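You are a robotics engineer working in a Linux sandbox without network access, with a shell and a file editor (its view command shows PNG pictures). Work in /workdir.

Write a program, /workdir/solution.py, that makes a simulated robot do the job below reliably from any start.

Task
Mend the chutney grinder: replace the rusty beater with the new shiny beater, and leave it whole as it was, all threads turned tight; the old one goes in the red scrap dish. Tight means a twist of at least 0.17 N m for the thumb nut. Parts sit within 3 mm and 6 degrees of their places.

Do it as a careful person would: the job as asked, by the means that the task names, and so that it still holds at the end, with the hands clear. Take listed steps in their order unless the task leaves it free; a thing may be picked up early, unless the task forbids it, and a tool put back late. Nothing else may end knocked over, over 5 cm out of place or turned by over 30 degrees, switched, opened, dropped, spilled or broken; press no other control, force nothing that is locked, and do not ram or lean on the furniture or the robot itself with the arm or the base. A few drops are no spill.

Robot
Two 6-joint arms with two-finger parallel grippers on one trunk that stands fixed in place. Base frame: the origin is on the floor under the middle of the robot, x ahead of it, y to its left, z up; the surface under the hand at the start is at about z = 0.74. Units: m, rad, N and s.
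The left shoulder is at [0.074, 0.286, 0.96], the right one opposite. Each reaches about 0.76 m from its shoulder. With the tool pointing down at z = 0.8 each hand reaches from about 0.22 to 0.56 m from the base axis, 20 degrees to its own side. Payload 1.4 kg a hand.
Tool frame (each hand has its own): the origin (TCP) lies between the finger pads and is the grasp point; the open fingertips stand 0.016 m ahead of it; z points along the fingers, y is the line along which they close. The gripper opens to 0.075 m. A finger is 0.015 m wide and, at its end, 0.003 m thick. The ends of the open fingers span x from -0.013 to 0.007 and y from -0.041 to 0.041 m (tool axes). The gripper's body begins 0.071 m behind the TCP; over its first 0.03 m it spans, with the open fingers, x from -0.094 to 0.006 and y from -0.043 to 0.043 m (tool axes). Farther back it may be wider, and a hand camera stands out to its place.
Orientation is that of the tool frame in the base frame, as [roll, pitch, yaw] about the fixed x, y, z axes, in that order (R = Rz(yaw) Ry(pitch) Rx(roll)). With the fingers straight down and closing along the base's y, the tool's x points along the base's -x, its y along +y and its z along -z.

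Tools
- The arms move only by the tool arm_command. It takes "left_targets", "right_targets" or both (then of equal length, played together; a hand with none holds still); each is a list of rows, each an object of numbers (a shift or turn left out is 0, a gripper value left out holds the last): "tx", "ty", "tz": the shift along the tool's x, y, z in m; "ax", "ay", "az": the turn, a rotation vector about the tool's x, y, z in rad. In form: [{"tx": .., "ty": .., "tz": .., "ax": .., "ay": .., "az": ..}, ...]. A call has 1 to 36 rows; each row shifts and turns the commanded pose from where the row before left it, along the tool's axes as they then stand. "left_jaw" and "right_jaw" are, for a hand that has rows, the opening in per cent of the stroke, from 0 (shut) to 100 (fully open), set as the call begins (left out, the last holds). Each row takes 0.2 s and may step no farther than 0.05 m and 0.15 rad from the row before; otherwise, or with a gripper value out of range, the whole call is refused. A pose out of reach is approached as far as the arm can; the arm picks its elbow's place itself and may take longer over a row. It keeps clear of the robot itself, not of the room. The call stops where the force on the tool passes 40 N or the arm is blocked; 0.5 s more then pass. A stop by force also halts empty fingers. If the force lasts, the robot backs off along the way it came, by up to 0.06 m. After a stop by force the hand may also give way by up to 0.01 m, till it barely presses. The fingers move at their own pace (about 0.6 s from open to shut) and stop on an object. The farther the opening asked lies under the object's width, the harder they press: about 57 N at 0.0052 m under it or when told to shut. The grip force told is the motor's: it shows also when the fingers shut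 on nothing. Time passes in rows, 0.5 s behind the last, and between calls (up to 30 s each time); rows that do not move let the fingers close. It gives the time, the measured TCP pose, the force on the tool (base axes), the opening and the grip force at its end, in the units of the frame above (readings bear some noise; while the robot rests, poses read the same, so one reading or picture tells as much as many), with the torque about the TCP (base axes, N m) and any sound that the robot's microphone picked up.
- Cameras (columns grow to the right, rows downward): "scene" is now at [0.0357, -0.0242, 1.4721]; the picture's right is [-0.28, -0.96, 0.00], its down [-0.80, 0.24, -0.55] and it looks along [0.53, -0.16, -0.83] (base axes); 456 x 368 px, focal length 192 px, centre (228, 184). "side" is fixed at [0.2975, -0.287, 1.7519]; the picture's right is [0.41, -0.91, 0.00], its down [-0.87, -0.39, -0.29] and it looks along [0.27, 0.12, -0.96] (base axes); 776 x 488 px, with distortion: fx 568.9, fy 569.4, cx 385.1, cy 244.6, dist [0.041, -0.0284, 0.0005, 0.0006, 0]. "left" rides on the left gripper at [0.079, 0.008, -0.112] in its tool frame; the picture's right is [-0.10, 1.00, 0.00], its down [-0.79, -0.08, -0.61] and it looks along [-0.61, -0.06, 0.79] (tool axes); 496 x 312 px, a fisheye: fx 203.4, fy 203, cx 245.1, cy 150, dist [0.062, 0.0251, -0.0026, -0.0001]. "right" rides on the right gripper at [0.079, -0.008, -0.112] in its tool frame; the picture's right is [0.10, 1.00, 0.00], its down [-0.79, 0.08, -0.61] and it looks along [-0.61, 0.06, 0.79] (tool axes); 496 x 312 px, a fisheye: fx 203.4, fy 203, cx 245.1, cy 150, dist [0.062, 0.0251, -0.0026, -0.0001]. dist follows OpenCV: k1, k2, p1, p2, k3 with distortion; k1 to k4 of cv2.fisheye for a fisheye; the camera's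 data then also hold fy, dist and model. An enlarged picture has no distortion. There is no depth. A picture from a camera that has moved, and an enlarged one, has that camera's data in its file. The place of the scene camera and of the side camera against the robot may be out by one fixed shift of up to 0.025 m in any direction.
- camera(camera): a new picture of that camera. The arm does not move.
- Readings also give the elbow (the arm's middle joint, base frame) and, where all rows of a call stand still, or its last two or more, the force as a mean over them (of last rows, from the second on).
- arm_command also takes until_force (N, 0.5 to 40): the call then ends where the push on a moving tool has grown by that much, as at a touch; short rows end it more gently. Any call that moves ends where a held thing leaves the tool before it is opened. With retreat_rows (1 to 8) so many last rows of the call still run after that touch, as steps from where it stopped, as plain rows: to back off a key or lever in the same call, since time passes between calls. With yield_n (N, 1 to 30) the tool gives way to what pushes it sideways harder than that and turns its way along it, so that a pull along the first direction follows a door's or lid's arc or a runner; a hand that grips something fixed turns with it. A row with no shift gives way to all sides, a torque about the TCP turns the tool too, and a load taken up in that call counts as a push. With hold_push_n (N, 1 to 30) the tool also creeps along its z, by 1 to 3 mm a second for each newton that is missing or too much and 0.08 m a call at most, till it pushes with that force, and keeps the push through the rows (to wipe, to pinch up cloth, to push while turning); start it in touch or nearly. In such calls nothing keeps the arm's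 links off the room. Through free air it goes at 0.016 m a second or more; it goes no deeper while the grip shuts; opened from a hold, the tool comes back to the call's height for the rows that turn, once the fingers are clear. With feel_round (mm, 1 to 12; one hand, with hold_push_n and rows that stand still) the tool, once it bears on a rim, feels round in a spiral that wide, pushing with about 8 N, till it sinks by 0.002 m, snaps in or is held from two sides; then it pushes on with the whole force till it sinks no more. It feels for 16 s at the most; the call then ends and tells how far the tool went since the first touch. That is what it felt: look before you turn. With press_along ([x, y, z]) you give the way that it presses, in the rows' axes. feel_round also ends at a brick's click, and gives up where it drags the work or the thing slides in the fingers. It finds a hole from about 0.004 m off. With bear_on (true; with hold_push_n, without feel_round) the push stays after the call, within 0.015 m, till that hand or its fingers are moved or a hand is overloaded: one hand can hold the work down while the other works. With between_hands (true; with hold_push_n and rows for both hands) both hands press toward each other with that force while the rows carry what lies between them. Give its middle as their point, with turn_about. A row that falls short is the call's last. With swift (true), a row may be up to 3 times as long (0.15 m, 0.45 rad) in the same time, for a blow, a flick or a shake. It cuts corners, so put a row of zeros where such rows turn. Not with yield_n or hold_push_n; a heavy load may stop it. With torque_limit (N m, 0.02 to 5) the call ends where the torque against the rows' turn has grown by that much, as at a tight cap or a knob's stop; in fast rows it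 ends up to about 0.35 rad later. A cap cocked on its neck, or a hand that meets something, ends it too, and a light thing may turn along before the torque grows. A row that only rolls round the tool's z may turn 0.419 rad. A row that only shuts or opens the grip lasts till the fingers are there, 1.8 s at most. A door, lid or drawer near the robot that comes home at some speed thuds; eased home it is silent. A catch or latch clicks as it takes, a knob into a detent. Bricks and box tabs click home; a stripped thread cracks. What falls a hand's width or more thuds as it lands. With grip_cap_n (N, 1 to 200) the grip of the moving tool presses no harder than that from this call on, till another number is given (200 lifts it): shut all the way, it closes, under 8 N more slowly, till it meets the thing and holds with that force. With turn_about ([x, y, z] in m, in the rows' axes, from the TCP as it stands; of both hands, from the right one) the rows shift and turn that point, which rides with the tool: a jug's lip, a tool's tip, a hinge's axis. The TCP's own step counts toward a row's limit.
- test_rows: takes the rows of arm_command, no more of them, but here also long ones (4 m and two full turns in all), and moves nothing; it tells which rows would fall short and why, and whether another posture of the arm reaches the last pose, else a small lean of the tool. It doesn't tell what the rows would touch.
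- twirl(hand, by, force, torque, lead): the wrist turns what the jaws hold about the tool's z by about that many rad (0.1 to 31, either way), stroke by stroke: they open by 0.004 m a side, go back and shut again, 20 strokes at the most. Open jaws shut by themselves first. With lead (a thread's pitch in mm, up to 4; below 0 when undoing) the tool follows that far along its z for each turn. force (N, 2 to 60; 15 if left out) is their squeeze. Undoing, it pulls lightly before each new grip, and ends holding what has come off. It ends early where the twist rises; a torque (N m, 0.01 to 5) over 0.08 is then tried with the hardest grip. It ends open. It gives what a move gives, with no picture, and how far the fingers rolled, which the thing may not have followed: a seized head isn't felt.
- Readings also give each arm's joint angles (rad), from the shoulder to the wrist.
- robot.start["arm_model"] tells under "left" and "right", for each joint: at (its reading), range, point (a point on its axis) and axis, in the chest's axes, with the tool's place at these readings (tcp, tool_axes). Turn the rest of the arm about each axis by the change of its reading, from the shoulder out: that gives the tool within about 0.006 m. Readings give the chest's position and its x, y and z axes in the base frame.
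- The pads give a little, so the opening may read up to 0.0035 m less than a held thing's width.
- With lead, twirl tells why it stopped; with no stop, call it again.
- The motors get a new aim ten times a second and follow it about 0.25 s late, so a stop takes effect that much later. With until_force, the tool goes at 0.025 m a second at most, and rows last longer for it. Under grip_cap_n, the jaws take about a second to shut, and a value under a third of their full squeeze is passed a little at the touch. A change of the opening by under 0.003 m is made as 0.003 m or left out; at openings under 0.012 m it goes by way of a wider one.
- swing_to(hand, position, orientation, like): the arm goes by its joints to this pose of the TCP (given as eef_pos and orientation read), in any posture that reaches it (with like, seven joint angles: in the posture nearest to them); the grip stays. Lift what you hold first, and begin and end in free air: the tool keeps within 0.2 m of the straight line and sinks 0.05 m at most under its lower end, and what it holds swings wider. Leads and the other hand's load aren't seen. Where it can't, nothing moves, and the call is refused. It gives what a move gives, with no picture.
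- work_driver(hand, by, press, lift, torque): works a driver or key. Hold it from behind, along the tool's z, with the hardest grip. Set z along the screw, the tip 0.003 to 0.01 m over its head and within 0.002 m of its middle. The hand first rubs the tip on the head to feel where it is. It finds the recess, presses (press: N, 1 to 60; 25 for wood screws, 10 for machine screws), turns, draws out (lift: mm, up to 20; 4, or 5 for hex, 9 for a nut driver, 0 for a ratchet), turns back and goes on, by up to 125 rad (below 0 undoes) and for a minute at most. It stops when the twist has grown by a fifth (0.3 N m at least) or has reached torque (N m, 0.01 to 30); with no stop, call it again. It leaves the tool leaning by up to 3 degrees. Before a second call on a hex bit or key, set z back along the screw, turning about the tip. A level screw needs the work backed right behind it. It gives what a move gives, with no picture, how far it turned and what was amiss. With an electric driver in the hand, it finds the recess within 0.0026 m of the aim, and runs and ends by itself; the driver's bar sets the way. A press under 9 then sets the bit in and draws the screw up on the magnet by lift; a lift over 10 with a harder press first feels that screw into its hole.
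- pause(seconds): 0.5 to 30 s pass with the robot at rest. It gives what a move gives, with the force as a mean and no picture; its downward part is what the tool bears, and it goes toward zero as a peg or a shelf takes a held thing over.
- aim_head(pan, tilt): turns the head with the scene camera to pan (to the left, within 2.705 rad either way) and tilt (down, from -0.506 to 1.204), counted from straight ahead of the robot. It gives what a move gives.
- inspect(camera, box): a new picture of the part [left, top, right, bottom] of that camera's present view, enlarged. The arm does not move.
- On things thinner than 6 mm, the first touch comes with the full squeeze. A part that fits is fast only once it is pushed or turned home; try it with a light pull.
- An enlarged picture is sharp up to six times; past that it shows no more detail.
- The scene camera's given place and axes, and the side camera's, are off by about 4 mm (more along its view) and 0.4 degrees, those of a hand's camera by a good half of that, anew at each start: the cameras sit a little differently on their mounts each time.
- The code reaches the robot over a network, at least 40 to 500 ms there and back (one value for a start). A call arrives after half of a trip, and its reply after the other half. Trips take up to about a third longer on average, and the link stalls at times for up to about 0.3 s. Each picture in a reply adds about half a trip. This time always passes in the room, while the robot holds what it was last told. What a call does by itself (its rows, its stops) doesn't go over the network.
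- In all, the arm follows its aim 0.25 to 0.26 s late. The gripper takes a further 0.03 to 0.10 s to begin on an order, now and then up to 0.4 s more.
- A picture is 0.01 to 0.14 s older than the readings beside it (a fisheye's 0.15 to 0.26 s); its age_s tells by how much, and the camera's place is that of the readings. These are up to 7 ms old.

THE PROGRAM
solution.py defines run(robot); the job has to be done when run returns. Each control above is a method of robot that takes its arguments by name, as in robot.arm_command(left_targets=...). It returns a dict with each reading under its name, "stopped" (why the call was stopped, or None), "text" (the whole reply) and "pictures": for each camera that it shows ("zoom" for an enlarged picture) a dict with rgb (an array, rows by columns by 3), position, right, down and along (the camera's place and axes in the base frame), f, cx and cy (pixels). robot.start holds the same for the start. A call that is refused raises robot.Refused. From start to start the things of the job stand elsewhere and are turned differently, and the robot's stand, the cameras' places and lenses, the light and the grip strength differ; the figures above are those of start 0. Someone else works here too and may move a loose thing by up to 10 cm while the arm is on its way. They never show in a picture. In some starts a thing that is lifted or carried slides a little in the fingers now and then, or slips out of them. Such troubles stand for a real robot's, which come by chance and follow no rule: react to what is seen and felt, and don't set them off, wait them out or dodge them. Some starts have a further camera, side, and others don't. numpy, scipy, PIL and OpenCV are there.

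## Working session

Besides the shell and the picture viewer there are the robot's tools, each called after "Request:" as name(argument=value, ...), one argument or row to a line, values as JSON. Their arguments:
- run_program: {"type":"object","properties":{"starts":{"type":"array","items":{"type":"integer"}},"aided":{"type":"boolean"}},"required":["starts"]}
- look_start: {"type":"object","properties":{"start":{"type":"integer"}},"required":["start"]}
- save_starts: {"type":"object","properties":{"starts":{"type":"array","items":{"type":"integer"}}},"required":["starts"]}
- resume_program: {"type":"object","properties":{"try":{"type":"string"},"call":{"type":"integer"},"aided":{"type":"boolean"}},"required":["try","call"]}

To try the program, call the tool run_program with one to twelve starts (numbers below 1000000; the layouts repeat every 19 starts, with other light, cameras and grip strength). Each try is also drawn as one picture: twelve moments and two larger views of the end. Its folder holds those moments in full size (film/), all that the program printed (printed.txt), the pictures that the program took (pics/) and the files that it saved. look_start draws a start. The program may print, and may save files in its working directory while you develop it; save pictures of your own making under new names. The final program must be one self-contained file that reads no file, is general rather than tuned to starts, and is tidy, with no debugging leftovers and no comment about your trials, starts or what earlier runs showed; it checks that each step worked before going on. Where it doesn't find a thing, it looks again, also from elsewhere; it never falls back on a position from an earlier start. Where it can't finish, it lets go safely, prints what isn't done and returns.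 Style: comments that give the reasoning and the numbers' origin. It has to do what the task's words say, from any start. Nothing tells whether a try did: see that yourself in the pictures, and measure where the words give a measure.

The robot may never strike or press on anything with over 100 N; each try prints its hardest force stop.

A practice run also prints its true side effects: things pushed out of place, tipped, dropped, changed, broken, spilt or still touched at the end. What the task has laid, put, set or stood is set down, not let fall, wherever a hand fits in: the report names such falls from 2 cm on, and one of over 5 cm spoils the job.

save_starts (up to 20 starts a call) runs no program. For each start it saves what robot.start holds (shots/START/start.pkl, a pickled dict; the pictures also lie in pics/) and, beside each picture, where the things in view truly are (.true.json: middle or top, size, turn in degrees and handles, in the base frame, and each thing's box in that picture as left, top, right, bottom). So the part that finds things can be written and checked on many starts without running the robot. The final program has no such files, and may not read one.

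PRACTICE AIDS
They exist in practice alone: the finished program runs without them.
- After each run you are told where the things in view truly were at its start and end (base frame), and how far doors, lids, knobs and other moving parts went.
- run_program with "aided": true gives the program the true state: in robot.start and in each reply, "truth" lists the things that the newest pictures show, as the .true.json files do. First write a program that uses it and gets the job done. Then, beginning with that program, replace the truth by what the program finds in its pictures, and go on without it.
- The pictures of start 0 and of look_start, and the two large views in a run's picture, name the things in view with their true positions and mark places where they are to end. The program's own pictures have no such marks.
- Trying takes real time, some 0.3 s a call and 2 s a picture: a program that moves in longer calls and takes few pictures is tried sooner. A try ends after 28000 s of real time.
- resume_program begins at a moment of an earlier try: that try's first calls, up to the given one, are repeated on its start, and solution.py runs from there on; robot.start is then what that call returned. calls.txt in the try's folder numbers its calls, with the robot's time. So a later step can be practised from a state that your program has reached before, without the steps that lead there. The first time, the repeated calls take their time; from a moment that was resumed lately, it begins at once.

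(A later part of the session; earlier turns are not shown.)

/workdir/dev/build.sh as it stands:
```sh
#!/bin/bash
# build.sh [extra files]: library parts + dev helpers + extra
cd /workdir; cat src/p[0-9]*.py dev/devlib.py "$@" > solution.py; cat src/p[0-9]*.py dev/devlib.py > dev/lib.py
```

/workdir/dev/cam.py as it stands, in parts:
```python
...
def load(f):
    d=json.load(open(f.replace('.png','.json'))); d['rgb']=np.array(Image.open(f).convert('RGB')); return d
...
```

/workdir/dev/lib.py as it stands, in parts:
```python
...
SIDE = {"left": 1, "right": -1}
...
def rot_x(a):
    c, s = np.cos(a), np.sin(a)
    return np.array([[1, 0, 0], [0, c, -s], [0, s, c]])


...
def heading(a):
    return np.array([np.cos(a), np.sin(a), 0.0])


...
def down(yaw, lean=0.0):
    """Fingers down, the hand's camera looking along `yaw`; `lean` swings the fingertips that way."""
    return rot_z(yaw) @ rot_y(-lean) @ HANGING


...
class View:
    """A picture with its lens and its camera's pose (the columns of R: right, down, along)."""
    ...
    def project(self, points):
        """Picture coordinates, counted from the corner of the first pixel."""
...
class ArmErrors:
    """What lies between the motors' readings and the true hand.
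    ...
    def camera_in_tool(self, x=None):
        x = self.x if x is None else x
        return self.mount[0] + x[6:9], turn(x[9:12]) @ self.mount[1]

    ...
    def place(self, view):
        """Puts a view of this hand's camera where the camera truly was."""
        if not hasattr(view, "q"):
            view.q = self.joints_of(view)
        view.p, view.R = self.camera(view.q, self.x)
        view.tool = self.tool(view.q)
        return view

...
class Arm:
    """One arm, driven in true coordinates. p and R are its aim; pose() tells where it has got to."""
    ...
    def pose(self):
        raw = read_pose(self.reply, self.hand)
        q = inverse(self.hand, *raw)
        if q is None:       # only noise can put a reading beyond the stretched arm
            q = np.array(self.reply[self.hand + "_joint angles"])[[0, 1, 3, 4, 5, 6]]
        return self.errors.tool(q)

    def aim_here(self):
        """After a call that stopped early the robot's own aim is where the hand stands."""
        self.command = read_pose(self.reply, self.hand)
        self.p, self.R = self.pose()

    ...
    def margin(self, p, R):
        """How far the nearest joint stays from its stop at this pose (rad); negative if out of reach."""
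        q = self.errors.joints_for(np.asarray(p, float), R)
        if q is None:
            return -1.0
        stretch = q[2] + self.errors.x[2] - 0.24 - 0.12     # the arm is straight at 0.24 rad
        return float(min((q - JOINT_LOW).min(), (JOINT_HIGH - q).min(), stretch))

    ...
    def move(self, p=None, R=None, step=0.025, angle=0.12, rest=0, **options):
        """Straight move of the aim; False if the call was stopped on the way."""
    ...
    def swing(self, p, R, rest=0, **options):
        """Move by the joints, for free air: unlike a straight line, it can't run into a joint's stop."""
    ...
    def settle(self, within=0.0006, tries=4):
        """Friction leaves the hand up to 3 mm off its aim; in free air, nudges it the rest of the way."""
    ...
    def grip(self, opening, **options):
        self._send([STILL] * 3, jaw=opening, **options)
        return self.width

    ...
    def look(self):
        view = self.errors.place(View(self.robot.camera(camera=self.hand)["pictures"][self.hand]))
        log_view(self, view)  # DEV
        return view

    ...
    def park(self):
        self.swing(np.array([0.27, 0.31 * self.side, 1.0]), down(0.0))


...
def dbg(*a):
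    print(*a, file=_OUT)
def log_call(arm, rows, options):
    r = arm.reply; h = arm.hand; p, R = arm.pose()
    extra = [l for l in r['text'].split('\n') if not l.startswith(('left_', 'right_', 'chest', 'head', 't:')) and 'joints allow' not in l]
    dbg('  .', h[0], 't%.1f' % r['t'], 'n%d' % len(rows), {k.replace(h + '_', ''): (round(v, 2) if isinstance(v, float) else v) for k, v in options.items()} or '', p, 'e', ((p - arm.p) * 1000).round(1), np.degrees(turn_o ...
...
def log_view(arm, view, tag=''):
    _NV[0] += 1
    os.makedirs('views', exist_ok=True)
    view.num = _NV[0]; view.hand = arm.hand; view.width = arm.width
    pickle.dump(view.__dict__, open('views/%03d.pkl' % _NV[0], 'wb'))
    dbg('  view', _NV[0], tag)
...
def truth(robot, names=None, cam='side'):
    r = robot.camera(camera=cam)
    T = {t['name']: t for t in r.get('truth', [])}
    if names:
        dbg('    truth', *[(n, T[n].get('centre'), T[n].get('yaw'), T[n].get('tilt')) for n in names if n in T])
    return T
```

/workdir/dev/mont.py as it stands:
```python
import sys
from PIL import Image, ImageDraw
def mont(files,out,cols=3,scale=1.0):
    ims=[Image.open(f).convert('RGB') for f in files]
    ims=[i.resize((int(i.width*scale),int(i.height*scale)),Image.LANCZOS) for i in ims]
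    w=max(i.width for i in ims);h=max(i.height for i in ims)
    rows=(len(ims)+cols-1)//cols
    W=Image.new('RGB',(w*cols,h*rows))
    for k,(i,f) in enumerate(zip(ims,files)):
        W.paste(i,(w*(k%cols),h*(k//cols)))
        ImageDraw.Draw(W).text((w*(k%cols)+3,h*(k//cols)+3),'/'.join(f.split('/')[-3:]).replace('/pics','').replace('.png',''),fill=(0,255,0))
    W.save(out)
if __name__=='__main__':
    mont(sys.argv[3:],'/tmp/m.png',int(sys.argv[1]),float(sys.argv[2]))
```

Request:
run_program(
  starts=[0,13,5,16,4,18],
  aided=true,
)

```text
start 0: the program ran to its end; ended at 99 s after 69 calls; force stops 0; side effects: none; picture: runs/008_start0/film.png
truly, at the start (base frame, m): chutney jar middle [0.44, -0.092, 0.795], turned -46.0 degrees; shiny beater middle [0.64, -0.272, 0.749], turned -55.0 degrees; sealing collar middle [0.423, -0.076, 0.813], turned -46.0 degrees; thumb nut middle [0.423, -0.076, 0.827], turned -46.0 degrees; chutney jar lid middle [0.435, -0.088, 0.864], turned -46.0 degrees; rusty beater middle [0.423, -0.076, 0.799], turned -46.0 degrees; scrap dish top [0.666, -0.438, 0.744], turned 180.0 degrees; filter lid middle [0.373, 0.162, 0.753], turned -90.0 degrees; brass tray middle [0.448, -0.433, 0.748], turned -90.0 degrees; filter pot middle [0.473, 0.157, 0.775], turned -90.0 degrees; pressing disc middle [0.378, 0.262, 0.769], turned -90.0 degrees; pierced cup middle [0.473, 0.262, 0.773], turned -90.0 degrees
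truly, at the end (base frame, m): chutney jar middle [0.44, -0.092, 0.795], turned -46.0 degrees; shiny beater middle [0.64, -0.272, 0.749], turned -55.0 degrees; sealing collar middle [0.423, -0.076, 0.813], turned -46.0 degrees; thumb nut middle [0.423, -0.076, 0.827], turned -46.0 degrees; chutney jar lid middle [0.435, -0.088, 0.864], turned -46.0 degrees; rusty beater middle [0.423, -0.076, 0.799], turned -46.0 degrees; scrap dish top [0.666, -0.438, 0.744], turned 180.0 degrees; pressing disc middle [0.378, 0.262, 0.769], turned -90.0 degrees; filter lid middle [0.373, 0.162, 0.753], turned -90.0 degrees; pierced cup middle [0.473, 0.262, 0.773], turned -90.0 degrees; brass tray middle [0.448, -0.433, 0.748], turned -90.0 degrees; filter pot middle [0.473, 0.157, 0.775], turned -90.0 degrees; red gift box right inner wall middle [0.443, 0.468, 0.741], turned to 0.0 degrees (shut 90.0, open 0.0); red gift box right front ear middle [0.354, 0.555, 0.741], turned to -0.0 degrees (shut 90.0, open 0.0); red gift box right wall top middle [0.443, 0.505, 0.741], turned to 0.0 degrees (shut 90.0, open 0.0); red gift box right outer wall middle [0.443, 0.542, 0.741], turned to -0.0 degrees (shut 90.0, open 0.0)
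truly, parts that move: red gift box right inner wall turns from 90 (shut) to 0 (open) degrees: 0 at the start, 0 to 0 on the way, 0 at the end; red gift box right front ear turns from 90 (shut) to 0 (open) degrees: -0 at the start, -0 to -0 on the way, -0 at the end; red gift box right wall top turns from 90 (shut) to 0 (open) degrees: 0 at the start, 0 to 0 on the way, 0 at the end; red gift box right outer wall turns from 90 (shut) to 0 (open) degrees: -0 at the start, -0 to -0 on the way, -0 at the end; red gift box right back ear turns from 90 (shut) to 0 (open) degrees: 0 at the start, 0 to 0 on the way, 0 at the end; red gift box front wall turns from 90 (shut) to 0 (open) degrees: 0 at the start, 0 to 0 on the way, 0 at the end

start 13: the program ran to its end; ended at 107 s after 69 calls; force stops 0; side effects: none; picture: runs/008_start13/film.png
truly, at the start (base frame, m): chutney jar middle [0.435, -0.058, 0.795], turned -107.0 degrees; shiny beater middle [0.61, -0.157, 0.749], turned 132.0 degrees; thumb nut middle [0.442, -0.035, 0.827], turned -107.0 degrees; chutney jar lid middle [0.437, -0.052, 0.864], turned -107.0 degrees; rusty beater middle [0.442, -0.036, 0.799], turned -107.0 degrees; scrap dish top [0.648, -0.331, 0.744], turned -73.0 degrees; filter lid middle [0.323, 0.262, 0.753], turned -90.0 degrees; brass tray middle [0.398, -0.333, 0.748], turned -90.0 degrees; filter pot middle [0.423, 0.257, 0.775], turned -90.0 degrees; pressing disc middle [0.328, 0.362, 0.769], turned -90.0 degrees; pierced cup middle [0.423, 0.362, 0.773], turned -90.0 degrees
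truly, at the end (base frame, m): chutney jar middle [0.435, -0.058, 0.795], turned -107.0 degrees; shiny beater middle [0.61, -0.157, 0.749], turned 132.0 degrees; thumb nut middle [0.442, -0.035, 0.827], turned -107.0 degrees; chutney jar lid middle [0.437, -0.052, 0.864], turned -107.0 degrees; scrap dish top [0.648, -0.331, 0.744], turned -73.0 degrees; pressing disc middle [0.328, 0.362, 0.769], turned -90.0 degrees; filter lid middle [0.323, 0.262, 0.753], turned -90.0 degrees; pierced cup middle [0.423, 0.362, 0.773], turned -90.0 degrees; filter pot middle [0.423, 0.257, 0.775], turned -90.0 degrees; brass tray middle [0.398, -0.333, 0.748], turned -90.0 degrees; red gift box right inner wall middle [0.393, 0.568, 0.741], turned to 0.0 degrees (shut 90.0, open 0.0); red gift box right wall top middle [0.393, 0.605, 0.741], turned to 0.0 degrees (shut 90.0, open 0.0); red gift box right front ear middle [0.304, 0.655, 0.741], turned to -0.0 degrees (shut 90.0, open 0.0); red gift box right outer wall middle [0.393, 0.642, 0.741], turned to -0.0 degrees (shut 90.0, open 0.0); napkin middle [0.632, 0.313, 0.758], its own corners [[0.551, 0.354, 0.741], [0.606, 0.26, 0.741], [0.758, 0.276, 0.741], [0.608, 0.364, 0.747]], 20% lying open
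truly, parts that move: red gift box right inner wall turns from 90 (shut) to 0 (open) degrees: 0 at the start, 0 to 0 on the way, 0 at the end; red gift box right wall top turns from 90 (shut) to 0 (open) degrees: 0 at the start, 0 to 0 on the way, 0 at the end; red gift box right front ear turns from 90 (shut) to 0 (open) degrees: -0 at the start, -0 to -0 on the way, -0 at the end; red gift box right outer wall turns from 90 (shut) to 0 (open) degrees: -0 at the start, -0 to -0 on the way, -0 at the end; red gift box right back ear turns from 90 (shut) to 0 (open) degrees: 0 at the start, 0 to 0 on the way, 0 at the end

start 5: the program ran to its end; ended at 81 s after 69 calls; force stops 0; side effects: none; picture: runs/008_start5/film.png
truly, at the start (base frame, m): chutney jar middle [0.395, -0.019, 0.795], turned -72.0 degrees; shiny beater middle [0.578, -0.137, 0.749], turned -78.0 degrees; sealing collar middle [0.388, 0.003, 0.813], turned -72.0 degrees; thumb nut middle [0.388, 0.003, 0.827], turned -72.0 degrees; chutney jar lid middle [0.393, -0.013, 0.864], turned -72.0 degrees; rusty beater middle [0.388, 0.003, 0.799], turned -72.0 degrees; scrap dish top [0.612, -0.295, 0.744], turned -92.0 degrees; brass tray middle [0.398, -0.333, 0.748], turned -90.0 degrees; filter lid middle [0.323, 0.262, 0.753], turned -90.0 degrees; filter pot middle [0.423, 0.257, 0.775], turned -90.0 degrees; pressing disc middle [0.328, 0.362, 0.769], turned -90.0 degrees; pierced cup middle [0.423, 0.362, 0.773], turned -90.0 degrees; red scrap dish middle [0.612, -0.295, 0.751], turned -92.0 degrees
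truly, at the end (base frame, m): chutney jar middle [0.395, -0.019, 0.795], turned -72.0 degrees; shiny beater middle [0.578, -0.137, 0.749], turned -78.0 degrees; sealing collar middle [0.388, 0.003, 0.813], turned -72.0 degrees; thumb nut middle [0.388, 0.003, 0.827], turned -72.0 degrees; chutney jar lid middle [0.393, -0.013, 0.864], turned -72.0 degrees; rusty beater middle [0.388, 0.003, 0.799], turned -72.0 degrees; scrap dish top [0.612, -0.295, 0.744], turned -92.0 degrees; pressing disc middle [0.328, 0.362, 0.769], turned -90.0 degrees; filter lid middle [0.323, 0.262, 0.753], turned -90.0 degrees; pierced cup middle [0.423, 0.362, 0.773], turned -90.0 degrees; filter pot middle [0.423, 0.257, 0.775], turned -90.0 degrees; brass tray middle [0.398, -0.333, 0.748], turned -90.0 degrees; red gift box right inner wall middle [0.393, 0.568, 0.741], turned to 0.0 degrees (shut 90.0, open 0.0); red gift box right wall top middle [0.393, 0.605, 0.741], turned to 0.0 degrees (shut 90.0, open 0.0); red scrap dish middle [0.612, -0.295, 0.751], turned -92.0 degrees; red gift box right front ear middle [0.304, 0.655, 0.741], turned to -0.0 degrees (shut 90.0, open 0.0)
truly, parts that move: red gift box right inner wall turns from 90 (shut) to 0 (open) degrees: 0 at the start, 0 to 0 on the way, 0 at the end; red gift box right wall top turns from 90 (shut) to 0 (open) degrees: 0 at the start, 0 to 0 on the way, 0 at the end; red gift box right front ear turns from 90 (shut) to 0 (open) degrees: -0 at the start, -0 to -0 on the way, -0 at the end; red gift box right outer wall turns from 90 (shut) to 0 (open) degrees: -0 at the start, -0 to -0 on the way, -0 at the end

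start 16: the program ran to its end; ended at 89 s after 69 calls; force stops 0; side effects: none; picture: runs/008_start16/film.png
truly, at the start (base frame, m): chutney jar middle [0.468, -0.048, 0.795], turned -32.0 degrees; shiny beater middle [0.591, -0.266, 0.749], turned 2.0 degrees; thumb nut middle [0.448, -0.036, 0.827], turned -32.0 degrees; chutney jar lid middle [0.463, -0.045, 0.864], turned -32.0 degrees; rusty beater middle [0.448, -0.036, 0.799], turned -32.0 degrees; scrap dish top [0.681, -0.388, 0.744], turned -97.0 degrees; pressing disc middle [0.328, 0.362, 0.769], turned -90.0 degrees; pierced cup middle [0.423, 0.362, 0.773], turned -90.0 degrees; filter lid middle [0.323, 0.262, 0.753], turned -90.0 degrees; filter pot middle [0.423, 0.257, 0.775], turned -90.0 degrees; red gift box right inner wall middle [0.393, 0.568, 0.741], turned to 0.0 degrees (shut 90.0, open 0.0); brass tray middle [0.398, -0.333, 0.748], turned -90.0 degrees; red gift box right wall top middle [0.393, 0.605, 0.741], turned to 0.0 degrees (shut 90.0, open 0.0); red gift box right front ear middle [0.304, 0.655, 0.741], turned to -0.0 degrees (shut 90.0, open 0.0); red gift box right outer wall middle [0.393, 0.642, 0.741], turned to -0.0 degrees (shut 90.0, open 0.0); red gift box right back ear middle [0.482, 0.655, 0.741], turned to 0.0 degrees (shut 90.0, open 0.0)
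truly, at the end (base frame, m): chutney jar middle [0.468, -0.048, 0.795], turned -32.0 degrees; shiny beater middle [0.591, -0.266, 0.749], turned 2.0 degrees; thumb nut middle [0.448, -0.036, 0.827], turned -32.0 degrees; chutney jar lid middle [0.463, -0.045, 0.864], turned -32.0 degrees; rusty beater middle [0.448, -0.036, 0.799], turned -32.0 degrees; scrap dish top [0.681, -0.388, 0.744], turned -97.0 degrees; pressing disc middle [0.328, 0.362, 0.769], turned -90.0 degrees; filter lid middle [0.323, 0.262, 0.753], turned -90.0 degrees; filter pot middle [0.423, 0.257, 0.775], turned -90.0 degrees; brass tray middle [0.398, -0.333, 0.748], turned -90.0 degrees; pierced cup middle [0.423, 0.362, 0.773], turned -90.0 degrees; red gift box right inner wall middle [0.393, 0.568, 0.741], turned to 0.0 degrees (shut 90.0, open 0.0); red gift box right wall top middle [0.393, 0.605, 0.741], turned to 0.0 degrees (shut 90.0, open 0.0); red gift box right front ear middle [0.304, 0.655, 0.741], turned to -0.0 degrees (shut 90.0, open 0.0); napkin middle [0.632, 0.313, 0.758], its own corners [[0.551, 0.354, 0.741], [0.606, 0.26, 0.741], [0.758, 0.276, 0.741], [0.608, 0.364, 0.747]], 20% lying open; red gift box right outer wall middle [0.393, 0.642, 0.741], turned to -0.0 degrees (shut 90.0, open 0.0)
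truly, parts that move: red gift box right inner wall turns from 90 (shut) to 0 (open) degrees: 0 at the start, 0 to 0 on the way, 0 at the end; red gift box right wall top turns from 90 (shut) to 0 (open) degrees: 0 at the start, 0 to 0 on the way, 0 at the end; red gift box right front ear turns from 90 (shut) to 0 (open) degrees: -0 at the start, -0 to -0 on the way, -0 at the end; red gift box right outer wall turns from 90 (shut) to 0 (open) degrees: -0 at the start, -0 to -0 on the way, -0 at the end; red gift box right back ear turns from 90 (shut) to 0 (open) degrees: 0 at the start, 0 to 0 on the way, 0 at the end

start 4: the program ran to its end; ended at 89 s after 69 calls; force stops 0; side effects: none; picture: runs/008_start4/film.png
truly, at the start (base frame, m): chutney jar middle [0.486, 0.043, 0.795], turned -110.0 degrees; shiny beater middle [0.602, -0.151, 0.749], turned 86.0 degrees; thumb nut middle [0.494, 0.064, 0.827], turned -110.0 degrees; chutney jar lid middle [0.488, 0.048, 0.864], turned -110.0 degrees; rusty beater middle [0.494, 0.064, 0.799], turned -110.0 degrees; scrap dish top [0.714, -0.282, 0.744], turned 40.0 degrees; pressing disc middle [0.328, 0.362, 0.769], turned -90.0 degrees; pierced cup middle [0.423, 0.362, 0.773], turned -90.0 degrees; red gift box right inner wall middle [0.393, 0.568, 0.741], turned to 0.0 degrees (shut 90.0, open 0.0); filter lid middle [0.323, 0.262, 0.753], turned -90.0 degrees; red gift box right wall top middle [0.393, 0.605, 0.741], turned to 0.0 degrees (shut 90.0, open 0.0); red gift box right front ear middle [0.304, 0.655, 0.741], turned to -0.0 degrees (shut 90.0, open 0.0); brass tray middle [0.398, -0.333, 0.748], turned -90.0 degrees; filter pot middle [0.423, 0.257, 0.775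], turned -90.0 degrees; red gift box right outer wall middle [0.393, 0.642, 0.741], turned to -0.0 degrees (shut 90.0, open 0.0); red gift box right back ear middle [0.482, 0.655, 0.741], turned to 0.0 degrees (shut 90.0, open 0.0)
truly, at the end (base frame, m): chutney jar middle [0.486, 0.043, 0.795], turned -110.0 degrees; shiny beater middle [0.602, -0.151, 0.749], turned 86.0 degrees; sealing collar middle [0.494, 0.064, 0.813], turned -110.0 degrees; thumb nut middle [0.494, 0.064, 0.827], turned -110.0 degrees; chutney jar lid middle [0.488, 0.048, 0.864], turned -110.0 degrees; rusty beater middle [0.494, 0.064, 0.799], turned -110.0 degrees; scrap dish top [0.714, -0.282, 0.744], turned 40.0 degrees; pressing disc middle [0.328, 0.362, 0.769], turned -90.0 degrees; filter lid middle [0.323, 0.262, 0.753], turned -90.0 degrees; pierced cup middle [0.423, 0.362, 0.773], turned -90.0 degrees; filter pot middle [0.423, 0.257, 0.775], turned -90.0 degrees; brass tray middle [0.398, -0.333, 0.748], turned -90.0 degrees; red gift box right inner wall middle [0.393, 0.568, 0.741], turned to 0.0 degrees (shut 90.0, open 0.0); red gift box right wall top middle [0.393, 0.605, 0.741], turned to 0.0 degrees (shut 90.0, open 0.0); red gift box right front ear middle [0.304, 0.655, 0.741], turned to -0.0 degrees (shut 90.0, open 0.0); red gift box right outer wall middle [0.393, 0.642, 0.741], turned to -0.0 degrees (shut 90.0, open 0.0)
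truly, parts that move: red gift box right inner wall turns from 90 (shut) to 0 (open) degrees: 0 at the start, 0 to 0 on the way, 0 at the end; red gift box right wall top turns from 90 (shut) to 0 (open) degrees: 0 at the start, 0 to 0 on the way, 0 at the end; red gift box right front ear turns from 90 (shut) to 0 (open) degrees: -0 at the start, -0 to -0 on the way, -0 at the end; red gift box right outer wall turns from 90 (shut) to 0 (open) degrees: -0 at the start, -0 to -0 on the way, -0 at the end; red gift box right back ear turns from 90 (shut) to 0 (open) degrees: 0 at the start, 0 to 0 on the way, 0 at the end

start 18: the program ran to its end; ended at 107 s after 69 calls; force stops 0; side effects: none; picture: runs/008_start18/film.png
truly, at the start (base frame, m): chutney jar middle [0.518, 0.094, 0.795], turned -79.0 degrees; shiny beater middle [0.757, -0.155, 0.749], turned -160.0 degrees; thumb nut middle [0.513, 0.117, 0.827], turned -79.0 degrees; chutney jar lid middle [0.517, 0.1, 0.864], turned -79.0 degrees; rusty beater middle [0.513, 0.117, 0.799], turned -79.0 degrees; scrap dish top [0.791, -0.342, 0.744], turned 41.0 degrees; pressing disc middle [0.428, 0.362, 0.769], turned -90.0 degrees; red gift box right front ear middle [0.404, 0.655, 0.741], turned to -0.0 degrees (shut 90.0, open 0.0); filter lid middle [0.423, 0.262, 0.753], turned -90.0 degrees; red gift box right inner wall middle [0.493, 0.568, 0.741], turned to 0.0 degrees (shut 90.0, open 0.0); pierced cup middle [0.523, 0.362, 0.773], turned -90.0 degrees; red gift box right wall top middle [0.493, 0.605, 0.741], turned to 0.0 degrees (shut 90.0, open 0.0); red gift box right outer wall middle [0.493, 0.642, 0.741], turned to -0.0 degrees (shut 90.0, open 0.0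); filter pot middle [0.523, 0.257, 0.775], turned -90.0 degrees; red gift box front wall middle [0.403, 0.765, 0.741], turned to 0.0 degrees (shut 90.0, open 0.0); brass tray middle [0.498, -0.333, 0.748], turned -90.0 degrees
truly, at the end (base frame, m): chutney jar middle [0.518, 0.094, 0.795], turned -79.0 degrees; shiny beater middle [0.757, -0.155, 0.749], turned -160.0 degrees; sealing collar middle [0.513, 0.117, 0.813], turned -79.0 degrees; thumb nut middle [0.513, 0.117, 0.827], turned -79.0 degrees; chutney jar lid middle [0.517, 0.1, 0.864], turned -79.0 degrees; rusty beater middle [0.513, 0.117, 0.799], turned -79.0 degrees; scrap dish top [0.791, -0.342, 0.744], turned 41.0 degrees; pressing disc middle [0.428, 0.362, 0.769], turned -90.0 degrees; filter lid middle [0.423, 0.262, 0.753], turned -90.0 degrees; brass tray middle [0.498, -0.333, 0.748], turned -90.0 degrees; pierced cup middle [0.523, 0.362, 0.773], turned -90.0 degrees; filter pot middle [0.523, 0.257, 0.775], turned -90.0 degrees; red gift box right inner wall middle [0.493, 0.568, 0.741], turned to 0.0 degrees (shut 90.0, open 0.0); red gift box right front ear middle [0.404, 0.655, 0.741], turned to -0.0 degrees (shut 90.0, open 0.0); red gift box right wall top middle [0.493, 0.605, 0.741], turned to 0.0 degrees (shut 90.0, open 0.0)
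truly, parts that move: red gift box right front ear turns from 90 (shut) to 0 (open) degrees: -0 at the start, -0 to -0 on the way, -0 at the end; red gift box right inner wall turns from 90 (shut) to 0 (open) degrees: 0 at the start, 0 to 0 on the way, 0 at the end; red gift box right wall top turns from 90 (shut) to 0 (open) degrees: 0 at the start, 0 to 0 on the way, 0 at the end; red gift box right outer wall turns from 90 (shut) to 0 (open) degrees: -0 at the start, -0 to -0 on the way, -0 at the end; red gift box front wall turns from 90 (shut) to 0 (open) degrees: 0 at the start, 0 to 0 on the way, 0 at the end
```

```bash
cd /workdir; grep CAL runs/0{08,09,10,11,12,13}*/out.txt | cut -c6-; grep -h '^  \. r' runs/009*/out.txt | head -12 | cut -c1-170
```

```text
008_start0/out.txt:CAL left 12 2764 [-0.    0.18 -0.81 -2.32  1.57  3.23] [-0.2  0.5 -1.9] [ 0.1   0.14 -0.01] sd [0.23 0.43 0.43 0.16 0.24] [0.4 0.5 0.8] play [0.05 0.07 0.07 0.07 0.1  0.07] 0.14 [-13.7   4.   -0.3] [301 334 205 175 249 143 240 183 266 205 298 165]
008_start0/out.txt:CAL right 12 2343 [-0.    0.91 -0.56 -2.34 -1.35  0.22] [ 3.4  1.5 -3.1] [ 0.06 -0.06 -0.03] sd [0.24 0.44 0.43 0.15 0.24] [0.5 0.6 0.8] play [0.07 0.06 0.06 0.06 0.11 0.06] 0.13 [-8.7 -8.5  5. ] [199 219 249 222 139 144 137 265 222 135 175 237]
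008_start13/out.txt:CAL left 12 2401 [-0.    0.53 -0.28  7.61  1.68 -1.33] [ 1.   2.3 -2.3] [-0.07  0.   -0.04] sd [0.25 0.43 0.42 0.16 0.24] [0.4 0.6 0.8] play [0.09 0.07 0.08 0.1  0.1  0.05] 0.13 [ 25.4 -18.3  -6. ] [156 364 163 250 187 149 200 145 267 158 263  99]
008_start13/out.txt:CAL right 12 2646 [ 0.    0.7  -0.13 -0.07  0.76 -0.47] [ 2.7  2.1 -1.6] [-0.12 -0.11 -0.04] sd [0.24 0.42 0.42 0.15 0.24] [0.4 0.6 0.9] play [0.07 0.08 0.07 0.05 0.09 0.05] 0.13 [-0.9  2.4  3.7] [225 263 214 232 195 143 286 254 316 145 200 173]
008_start16/out.txt:CAL left 12 2232 [-0.    1.07 -0.64 -1.88 -1.43 -1.08] [-0.6  0.9 -2.6] [ 0.12 -0.03 -0.02] sd [0.28 0.48 0.46 0.16 0.25] [0.5 0.6 0.9] play [0.05 0.07 0.06 0.06 0.11 0.07] 0.14 [-7.4  7.1  5.4] [195 322 140 155 233 141 183 143 234 161 224 101]
008_start16/out.txt:CAL right 12 2076 [ 0.    0.4  -0.02  2.75  1.55 -4.71] [-1.7  1.3 -1.1] [ 0.35 -0.19 -0.03] sd [0.29 0.5  0.51 0.17 0.25] [0.5 0.6 1. ] play [0.08 0.07 0.07 0.07 0.1  0.04] 0.15 [ 7.4 12.4 -0.3] [145 264 160 230 179 120 199 183 259 105 110 122]
008_start18/out.txt:CAL left 12 1682 [-0.    0.86 -0.1   2.89 -0.15  4.08] [-0.6  3.3  0.4] [-0.09  0.1  -0.07] sd [0.26 0.47 0.46 0.16 0.25] [0.5 0.6 0.9] play [0.07 0.07 0.07 0.06 0.1  0.05] 0.15 [13.  -2.1  2. ] [105 281 130 190 128  90 158  99 169 100 170  62]
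008_start18/out.txt:CAL right 12 2416 [ 0.    0.89 -0.08 -0.18 -0.47  0.1 ] [ 0.2  1.1 -4.9] [-0.1   0.03 -0.02] sd [0.24 0.42 0.4  0.16 0.24] [0.5 0.6 0.9] play [0.09 0.06 0.07 0.07 0.11 0.05] 0.12 [ 0.8 -1.2  5. ] [225 219 225 227 183 147 188 246 228 169 168 191]
008_start4/out.txt:CAL left 12 2264 [-0.    0.79 -0.4   4.09  0.18 -3.45] [-3.4  1.8  5.1] [-0.17 -0.12 -0.03] sd [0.26 0.46 0.43 0.16 0.24] [0.4 0.5 0.9] play [0.1  0.08 0.07 0.09 0.11 0.05] 0.13 [13.3 -9.6 -0.6] [121 334 193 218 231 157 162 157 258 100 242  91]
008_start4/out.txt:CAL right 12 2674 [ 0.    0.92 -0.23 -0.45 -0.24  4.36] [ 4.1  2.  -6.3] [ 0.19 -0.23 -0.03] sd [0.24 0.4  0.4  0.16 0.24] [0.5 0.6 0.8] play [0.08 0.07 0.06 0.06 0.11 0.06] 0.12 [-0.  -4.5  4.9] [242 227 216 170 178 150 300 257 279 215 247 193]
008_start5/out.txt:CAL left 12 2187 [-0.    1.1  -0.64  0.87 -1.03 -2.97] [-2.8  0.1  1.2] [ 0.03  0.02 -0.  ] sd [0.25 0.45 0.45 0.16 0.24] [0.5 0.5 0.9] play [0.05 0.09 0.07 0.06 0.11 0.04] 0.15 [ 2.  -0.1  3.5] [137 339 168 193 237 181 178 155 207 108 200  84]
008_start5/out.txt:CAL right 12 3189 [-0.    0.75 -0.45 -4.28 -1.35  0.71] [-1.1  2.5 -2.4] [ 0.07  0.12 -0.04] sd [0.23 0.41 0.4  0.15 0.24] [0.4 0.5 0.8] play [0.09 0.06 0.06 0.06 0.12 0.07] 0.12 [-15.6 -12.2   5.5] [323 317 250 237 229 182 323 304 330 209 254 231]grep: runs/009*/out.txt: No such file or directory
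grep: runs/010*/out.txt: No such file or directory
grep: runs/011*/out.txt: No such file or directory
grep: runs/012*/out.txt: No such file or directory
grep: runs/013*/out.txt: No such file or directory
grep: runs/009*/out.txt: No such file or directory
```

```bash
cd /workdir
cat >> dev/devlib.py <<'E'
def cached_arms(robot, f, state=None):
    D = pickle.load(open(f, 'rb')); A = {}
    for h in SIDE:
        a = A[h] = Arm(robot, h); a.errors.__dict__.update(D[h]['E']); a.aim_here()
    return A
def zoom(arm, P, half=45):
    c = View(arm.robot.start['pictures'][arm.hand]); c.p, c.R = (lambda p, R, m: (p + R @ m[0], R @ m[1]))(*arm.pose(), arm.errors.camera_in_tool())
    u = c.project(np.array(P, float))
    box = [int(v) for v in (max(u[0] - half, 0), max(u[1] - half, 0), min(u[0] + half, 496), min(u[1] + half, 312))]
    v = arm.errors.place(View(arm.robot.inspect(camera=arm.hand, box=box)['pictures']['zoom'])); log_view(arm, v); return v
E
cat > dev/e4.py <<'E'
def run(robot):
    A=cached_arms(robot,'/workdir/runs/008_start4/cal.pkl');L,R=A['left'],A['right']
    L.park();R.park()
    J=np.array([0.494,0.064,0]);y=np.radians(-110);N=('chutney jar','chutney jar lid')
    Rh=down(y+np.pi,1.05);H=J+0.105*heading(y)+[0,0,0.822]
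    R.swing(H-0.06*Rh[:,2]+[0,0,0.03],Rh,jaw=0.05);R.look()
    R.move(H-0.04*Rh[:,2]);zoom(R,H,70)
    R.move(H,step=0.01);R.settle();zoom(R,H,70)
    R.grip(0);zoom(R,H,70);truth(robot,N)
    L.swing(J+[-0.02,0.02,0.925],down(y+np.pi,0)@rot_x(0.0) if L.margin(J+[-0.02,0.02,0.925],down(y+np.pi))>0 else down(y),jaw=0.04)
    dbg(L.margin(J+[0,0,0.882],down(y+np.pi)),L.margin(J+[0,0,0.882],down(y)))
    L.move(J+[0,0,0.905]);zoom(L,J+[0,0,0.86],70)
    L.move(J+[0,0,0.882],step=0.01);L.settle();L.grip(0);truth(robot,N)
    robot.inspect(camera='side',box=[330,200,520,380])
    for k in range(8):
        L.move(L.p+[0,0,0.004]);R.reply=L.reply;log_call(R,[],{});truth(robot,N)
    robot.inspect(camera='scene',box=[150,130,270,230])
E
dev/build.sh dev/e4.py
```

```text
(no output)
```

Request:
run_program(
  starts=[4],
  aided=true,
)

```text
start 4: the program ran to its end; ended at 35 s after 40 calls; force stops 0; side effects: chutney jar is still touched; chutney lid is still touched; picture: runs/009_start4/film.png
truly, at the start (base frame, m): chutney jar middle [0.486, 0.043, 0.795], turned -110.0 degrees; shiny beater middle [0.602, -0.151, 0.749], turned 86.0 degrees; thumb nut middle [0.494, 0.064, 0.827], turned -110.0 degrees; chutney jar lid middle [0.488, 0.048, 0.864], turned -110.0 degrees; rusty beater middle [0.494, 0.064, 0.799], turned -110.0 degrees; scrap dish top [0.714, -0.282, 0.744], turned 40.0 degrees; pressing disc middle [0.328, 0.362, 0.769], turned -90.0 degrees; pierced cup middle [0.423, 0.362, 0.773], turned -90.0 degrees; red gift box right inner wall middle [0.393, 0.568, 0.741], turned to 0.0 degrees (shut 90.0, open 0.0); filter lid middle [0.323, 0.262, 0.753], turned -90.0 degrees; red gift box right wall top middle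 [0.393, 0.605, 0.741], turned to 0.0 degrees (shut 90.0, open 0.0); red gift box right front ear middle [0.304, 0.655, 0.741], turned to -0.0 degrees (shut 90.0, open 0.0); brass tray middle [0.398, -0.333, 0.748], turned -90.0 degrees; filter pot middle [0.423, 0.257, 0.775], turned -90.0 degrees; red gift box right outer wall middle [0.393, 0.642, 0.741], turned to -0.0 degrees (shut 90.0, open 0.0); red gift box right back ear middle [0.482, 0.655, 0.741], turned to 0.0 degrees (shut 90.0, open 0.0)
truly, at the end (base frame, m): chutney jar middle [0.486, 0.043, 0.795], turned -111.0 degrees; shiny beater middle [0.602, -0.151, 0.749], turned 86.0 degrees; thumb nut middle [0.494, 0.064, 0.827], turned -111.0 degrees; chutney jar lid middle [0.489, 0.05, 0.894], turned -110.0 degrees; rusty beater middle [0.494, 0.064, 0.799], turned -111.0 degrees; scrap dish top [0.714, -0.282, 0.744], turned 40.0 degrees; filter pot middle [0.423, 0.257, 0.775], turned -90.0 degrees; leaflet middle [0.776, 0.035, 0.889], turned -91.0 degrees; filter lid middle [0.323, 0.262, 0.753], turned -90.0 degrees; brass tray middle [0.398, -0.333, 0.748], turned -90.0 degrees; napkin middle [0.632, 0.313, 0.758], its own corners [[0.551, 0.354, 0.741], [0.606, 0.26, 0.741], [0.758, 0.276, 0.741], [0.608, 0.364, 0.747]], 20% lying open; pierced cup middle [0.423, 0.362, 0.773], turned -90.0 degrees; red scrap dish middle [0.714, -0.282, 0.751], turned 40.0 degrees; pressing disc middle [0.328, 0.362, 0.769], turned -90.0 degrees
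truly, parts that move: red gift box right inner wall turns from 90 (shut) to 0 (open) degrees: 0 at the start, 0 to 0 on the way, 0 at the end; red gift box right wall top turns from 90 (shut) to 0 (open) degrees: 0 at the start, 0 to 0 on the way, 0 at the end; red gift box right front ear turns from 90 (shut) to 0 (open) degrees: -0 at the start, -0 to -0 on the way, -0 at the end; red gift box right outer wall turns from 90 (shut) to 0 (open) degrees: -0 at the start, -0 to -0 on the way, -0 at the end; red gift box right back ear turns from 90 (shut) to 0 (open) degrees: 0 at the start, 0 to 0 on the way, 0 at the end
```

```bash
cd /workdir; d=$(ls -d runs/* | tail -1); cat $d/out.txt | cut -c1-200;  python3 dev/mont.py 3 0.9 $d/pics/*zoom.png
```

```text
  . l t1.9 n5  [0.2684 0.3112 0.9988] e [-1.6  1.2 -1.2] [ 0.1  0.3 -0.1] F [3.  0.1 0.8] T [0.03 0.04 0.  ] w 0.0749 g 0.0 
  . r t3.8 n6  [ 0.2695 -0.3098  1.0019] e [-0.5  0.2  1.9] [-0.1  0.1 -0.5] F [3.2 0.  1.9] T [ 0.01 -0.03 -0.07] w 0.0749 g 0.1 
  . r t7.1 n13 {'jaw': 66.67} [ 0.4397 -0.086   0.8832] e [-0.6 -2.4  1.4] [-0.4  0.3 -0.3] F [0.  0.4 2.5] T [-0.04  0.1  -0.04] w 0.0502 g 0.1 
  view 1 
  . r t8.4 n2  [ 0.4447 -0.0686  0.8431] e [-1.5 -1.3  1.2] [-0.2 -0.   0.3] F [-1.3 -2.1  2.9] T [-0.02 -0.02  0.07] w 0.0502 g 0.0 
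  view 2 
  . r t10.1 n4  [ 0.456  -0.0355  0.8214] e [-2.1 -0.9 -0.6] [-0.3  0.1  0.3] F [-2.9 -1.8  2. ] T [0.05 0.02 0.01] w 0.0502 g 0.1 
  . r t11.2 n2  [ 0.4582 -0.0348  0.8218] e [ 0.1 -0.2 -0.2] [-0.   0.1  0.1] F [-1.8 -1.8  2.2] T [-0.04 -0.01  0.01] w 0.0502 g 0.0 
  view 3 
  . r t12.9 n3 {'jaw': 0.0} [ 0.4583 -0.0344  0.8217] e [ 0.2  0.3 -0.3] [ 0.2  0.6 -0.6] F [-1.2 -0.6  1.2] T [-0.02  0.22 -0.06] w 0.0211 g 52.2 
  view 4 
    truth ('chutney jar', [0.486, 0.042, 0.796], -111.0, 0) ('chutney jar lid', [0.488, 0.048, 0.864], -111.0, 0)
  . l t16.7 n13 {'jaw': 53.33} [0.4741 0.0837 0.9245] e [ 0.1 -0.3 -0.5] [-0.2 -0.3 -0.2] F [ 3.4 -1.7  1.5] T [ 0.02  0.03 -0.01] w 0.0399 g 0.1 
0.30805460306375076 0.2443031736737915
  . l t17.7 n2  [0.4959 0.0637 0.9046] e [ 1.9 -0.3 -0.4] [-0.3 -0.7 -0.2] F [-6.6  3.4 -1.3] T [-0.01 -0.05 -0.02] w 0.0399 g 0.0 
  view 5 
  . l t19.2 n3  [0.4935 0.0641 0.8803] e [-0.5  0.1 -1.7] [ 0.   0.2 -0.2] F [ 6.3 -2.6  1.1] T [0.   0.04 0.01] w 0.0399 g 0.0 
  . l t20.3 n2  [0.4954 0.0629 0.8833] e [ 1.4 -1.1  1.3] [-0.2 -0.3 -0.2] F [-2.3  2.  -0.9] T [-0.04 -0.01 -0.01] w 0.0399 g 0.0 
  . l t21.4 n2  [0.4942 0.064  0.8828] e [ 0.2 -0.   0.8] [ 0.   0.1 -0. ] F [-3.1  2.  -0.5] T [-0.03 -0.01 -0.05] w 0.0399 g 0.0 
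  . l t22.5 n2  [0.493  0.0646 0.8815] e [-1.   0.6 -0.5] [0.1 0.3 0.1] F [-2.4  1.1 -2.5] T [ 0.01  0.   -0.01] w 0.0399 g 0.1 
  . l t23.5 n2  [0.4939 0.0641 0.881 ] e [-0.1  0.1 -1. ] [0.  0.  0.3] F [-4.1  1.9 -1.5] T [-0.02  0.    0.03] w 0.0399 g 0.0 
  . l t25.0 n3 {'jaw': 0.0} [0.4957 0.064  0.8835] e [1.7 0.  1.5] [-0.2 -0.3  0.3] F [-0.   0.   1.1] T [ 0.09  0.18 -0.08] w 0.0132 g 52.0 
    truth ('chutney jar', [0.486, 0.042, 0.796], -110.0, 0) ('chutney jar lid', [0.488, 0.048, 0.864], -110.0, 0)
  . l t26.4 n1  [0.495  0.0639 0.8842] e [ 1.  -0.1 -1.8] [-0.  -0.1  0.2] F [-6.9  2.5 -5.2] T [-0.15 -0.12 -0.02] w 0.0132 g 51.6 
  . r t26.4 n0  [ 0.4586 -0.0346  0.8218] e [ 0.5  0.1 -0.2] [ 0.3  0.6 -0.6] F [-1.3 -0.9  1.7] T [ 0.06  0.08 -0.03] w 0.0211 g 52.6 
    truth ('chutney jar', [0.486, 0.043, 0.796], -110.0, 0) ('chutney jar lid', [0.488, 0.048, 0.864], -110.0, 0)
  . l t27.4 n1  [0.4954 0.065  0.887 ] e [ 1.4  1.  -3. ] [ 0.3 -0.1  0.3] F [ 0.3 -1.4 -6.4] T [-0.1  -0.16  0.  ] w 0.0132 g 52.0 
  . r t27.4 n0  [ 0.4594 -0.0339  0.823 ] e [1.3 0.8 1. ] [ 0.6  0.2 -0.5] F [-1.  -0.8  1.1] T [ 0.09  0.08 -0.04] w 0.0211 g 52.2 
    truth ('chutney jar', [0.486, 0.044, 0.797], -110.0, 0) ('chutney jar lid', [0.488, 0.049, 0.866], -110.0, 0)
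  . l t28.5 n1  [0.4967 0.0665 0.8896] e [ 2.7  2.5 -4.4] [ 0.8 -0.2  0.2] F [-7.4  3.7 -9.1] T [-0.11 -0.3   0.1 ] w 0.0129 g 51.9 
  . r t28.5 n0  [ 0.4606 -0.0328  0.8244] e [2.5 1.9 2.4] [ 0.9 -0.  -0.4] F [-0.5  0.1  2.4] T [ 0.24  0.14 -0.16] w 0.0211 g 52.3 
    truth ('chutney jar', [0.488, 0.045, 0.8], -110.0, 1) ('chutney jar lid', [0.489, 0.05, 0.869], -110.0, 1)
  . l t29.6 n1  [0.4965 0.0662 0.8955] e [ 2.5  2.2 -2.5] [ 0.8 -0.3  0.2] F [ 2.9 -0.5 -1.4] T [ 0.04 -0.09  0.01] w 0.0129 g 52.3 ['heard: pop']
  . r t29.6 n0  [ 0.459  -0.0345  0.8217] e [ 0.9  0.2 -0.3] [ 0.4  0.7 -0.7] F [ 0.4 -0.1  1.2] T [ 0.27  0.07 -0.12] w 0.0211 g 51.9 ['heard: pop']
    truth ('chutney jar', [0.486, 0.043, 0.796], -111.0, 0) ('chutney jar lid', [0.489, 0.05, 0.874], -110.0, 1)
  . l t30.8 n1  [0.4964 0.0664 0.8998] e [ 2.4  2.4 -2.2] [ 0.8 -0.3  0.2] F [-1.1  0.9 -1.8] T [ 0.05 -0.08 -0.01] w 0.0129 g 52.4 
  . r t30.8 n0  [ 0.459  -0.0345  0.8216] e [ 0.9  0.2 -0.4] [ 0.4  0.7 -0.7] F [-0.4 -0.9  1.4] T [ 0.31  0.09 -0.11] w 0.0211 g 52.0 
    truth ('chutney jar', [0.486, 0.043, 0.796], -111.0, 0) ('chutney jar lid', [0.488, 0.05, 0.879], -110.0, 1)
  . l t31.8 n1  [0.4966 0.0668 0.9043] e [ 2.6  2.8 -1.7] [ 0.7 -0.4  0.3] F [ 5.1 -1.6  0.2] T [ 0.01 -0.05  0.05] w 0.0129 g 51.9 
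  . r t31.8 n0  [ 0.459  -0.0345  0.8216] e [ 0.9  0.2 -0.4] [ 0.4  0.7 -0.7] F [-0.4 -0.9  1.3] T [ 0.19  0.14 -0.05] w 0.0211 g 52.0 
    truth ('chutney jar', [0.486, 0.043, 0.795], -111.0, 0) ('chutney jar lid', [0.488, 0.05, 0.883], -110.0, 1)
  . l t33.0 n1  [0.4962 0.0663 0.909 ] e [ 2.2  2.3 -1. ] [ 0.7 -0.4  0.2] F [-5.8  2.4 -2.3] T [ 0.02 -0.04 -0.02] w 0.0129 g 51.9 
  . r t33.0 n0  [ 0.459  -0.0345  0.8216] e [ 0.9  0.2 -0.4] [ 0.4  0.7 -0.7] F [-0.5 -0.7  1.1] T [0.02 0.21 0.  ] w 0.0211 g 52.3 
    truth ('chutney jar', [0.486, 0.043, 0.795], -111.0, 0) ('chutney jar lid', [0.488, 0.05, 0.889], -110.0, 1)
  . l t34.0 n1  [0.4964 0.0662 0.9145] e [2.4 2.2 0.5] [ 0.6 -0.6  0.2] F [-7.5  3.  -1.5] T [ 0.01 -0.05  0.02] w 0.0129 g 51.7 
  . r t34.0 n0  [ 0.459  -0.0345  0.8216] e [ 0.9  0.2 -0.4] [ 0.4  0.7 -0.7] F [-0.4 -0.4  0.9] T [-0.03  0.22 -0.05] w 0.0211 g 51.4 
    truth ('chutney jar', [0.486, 0.043, 0.795], -111.0, 0) ('chutney jar lid', [0.489, 0.05, 0.894], -110.0, 1)
```

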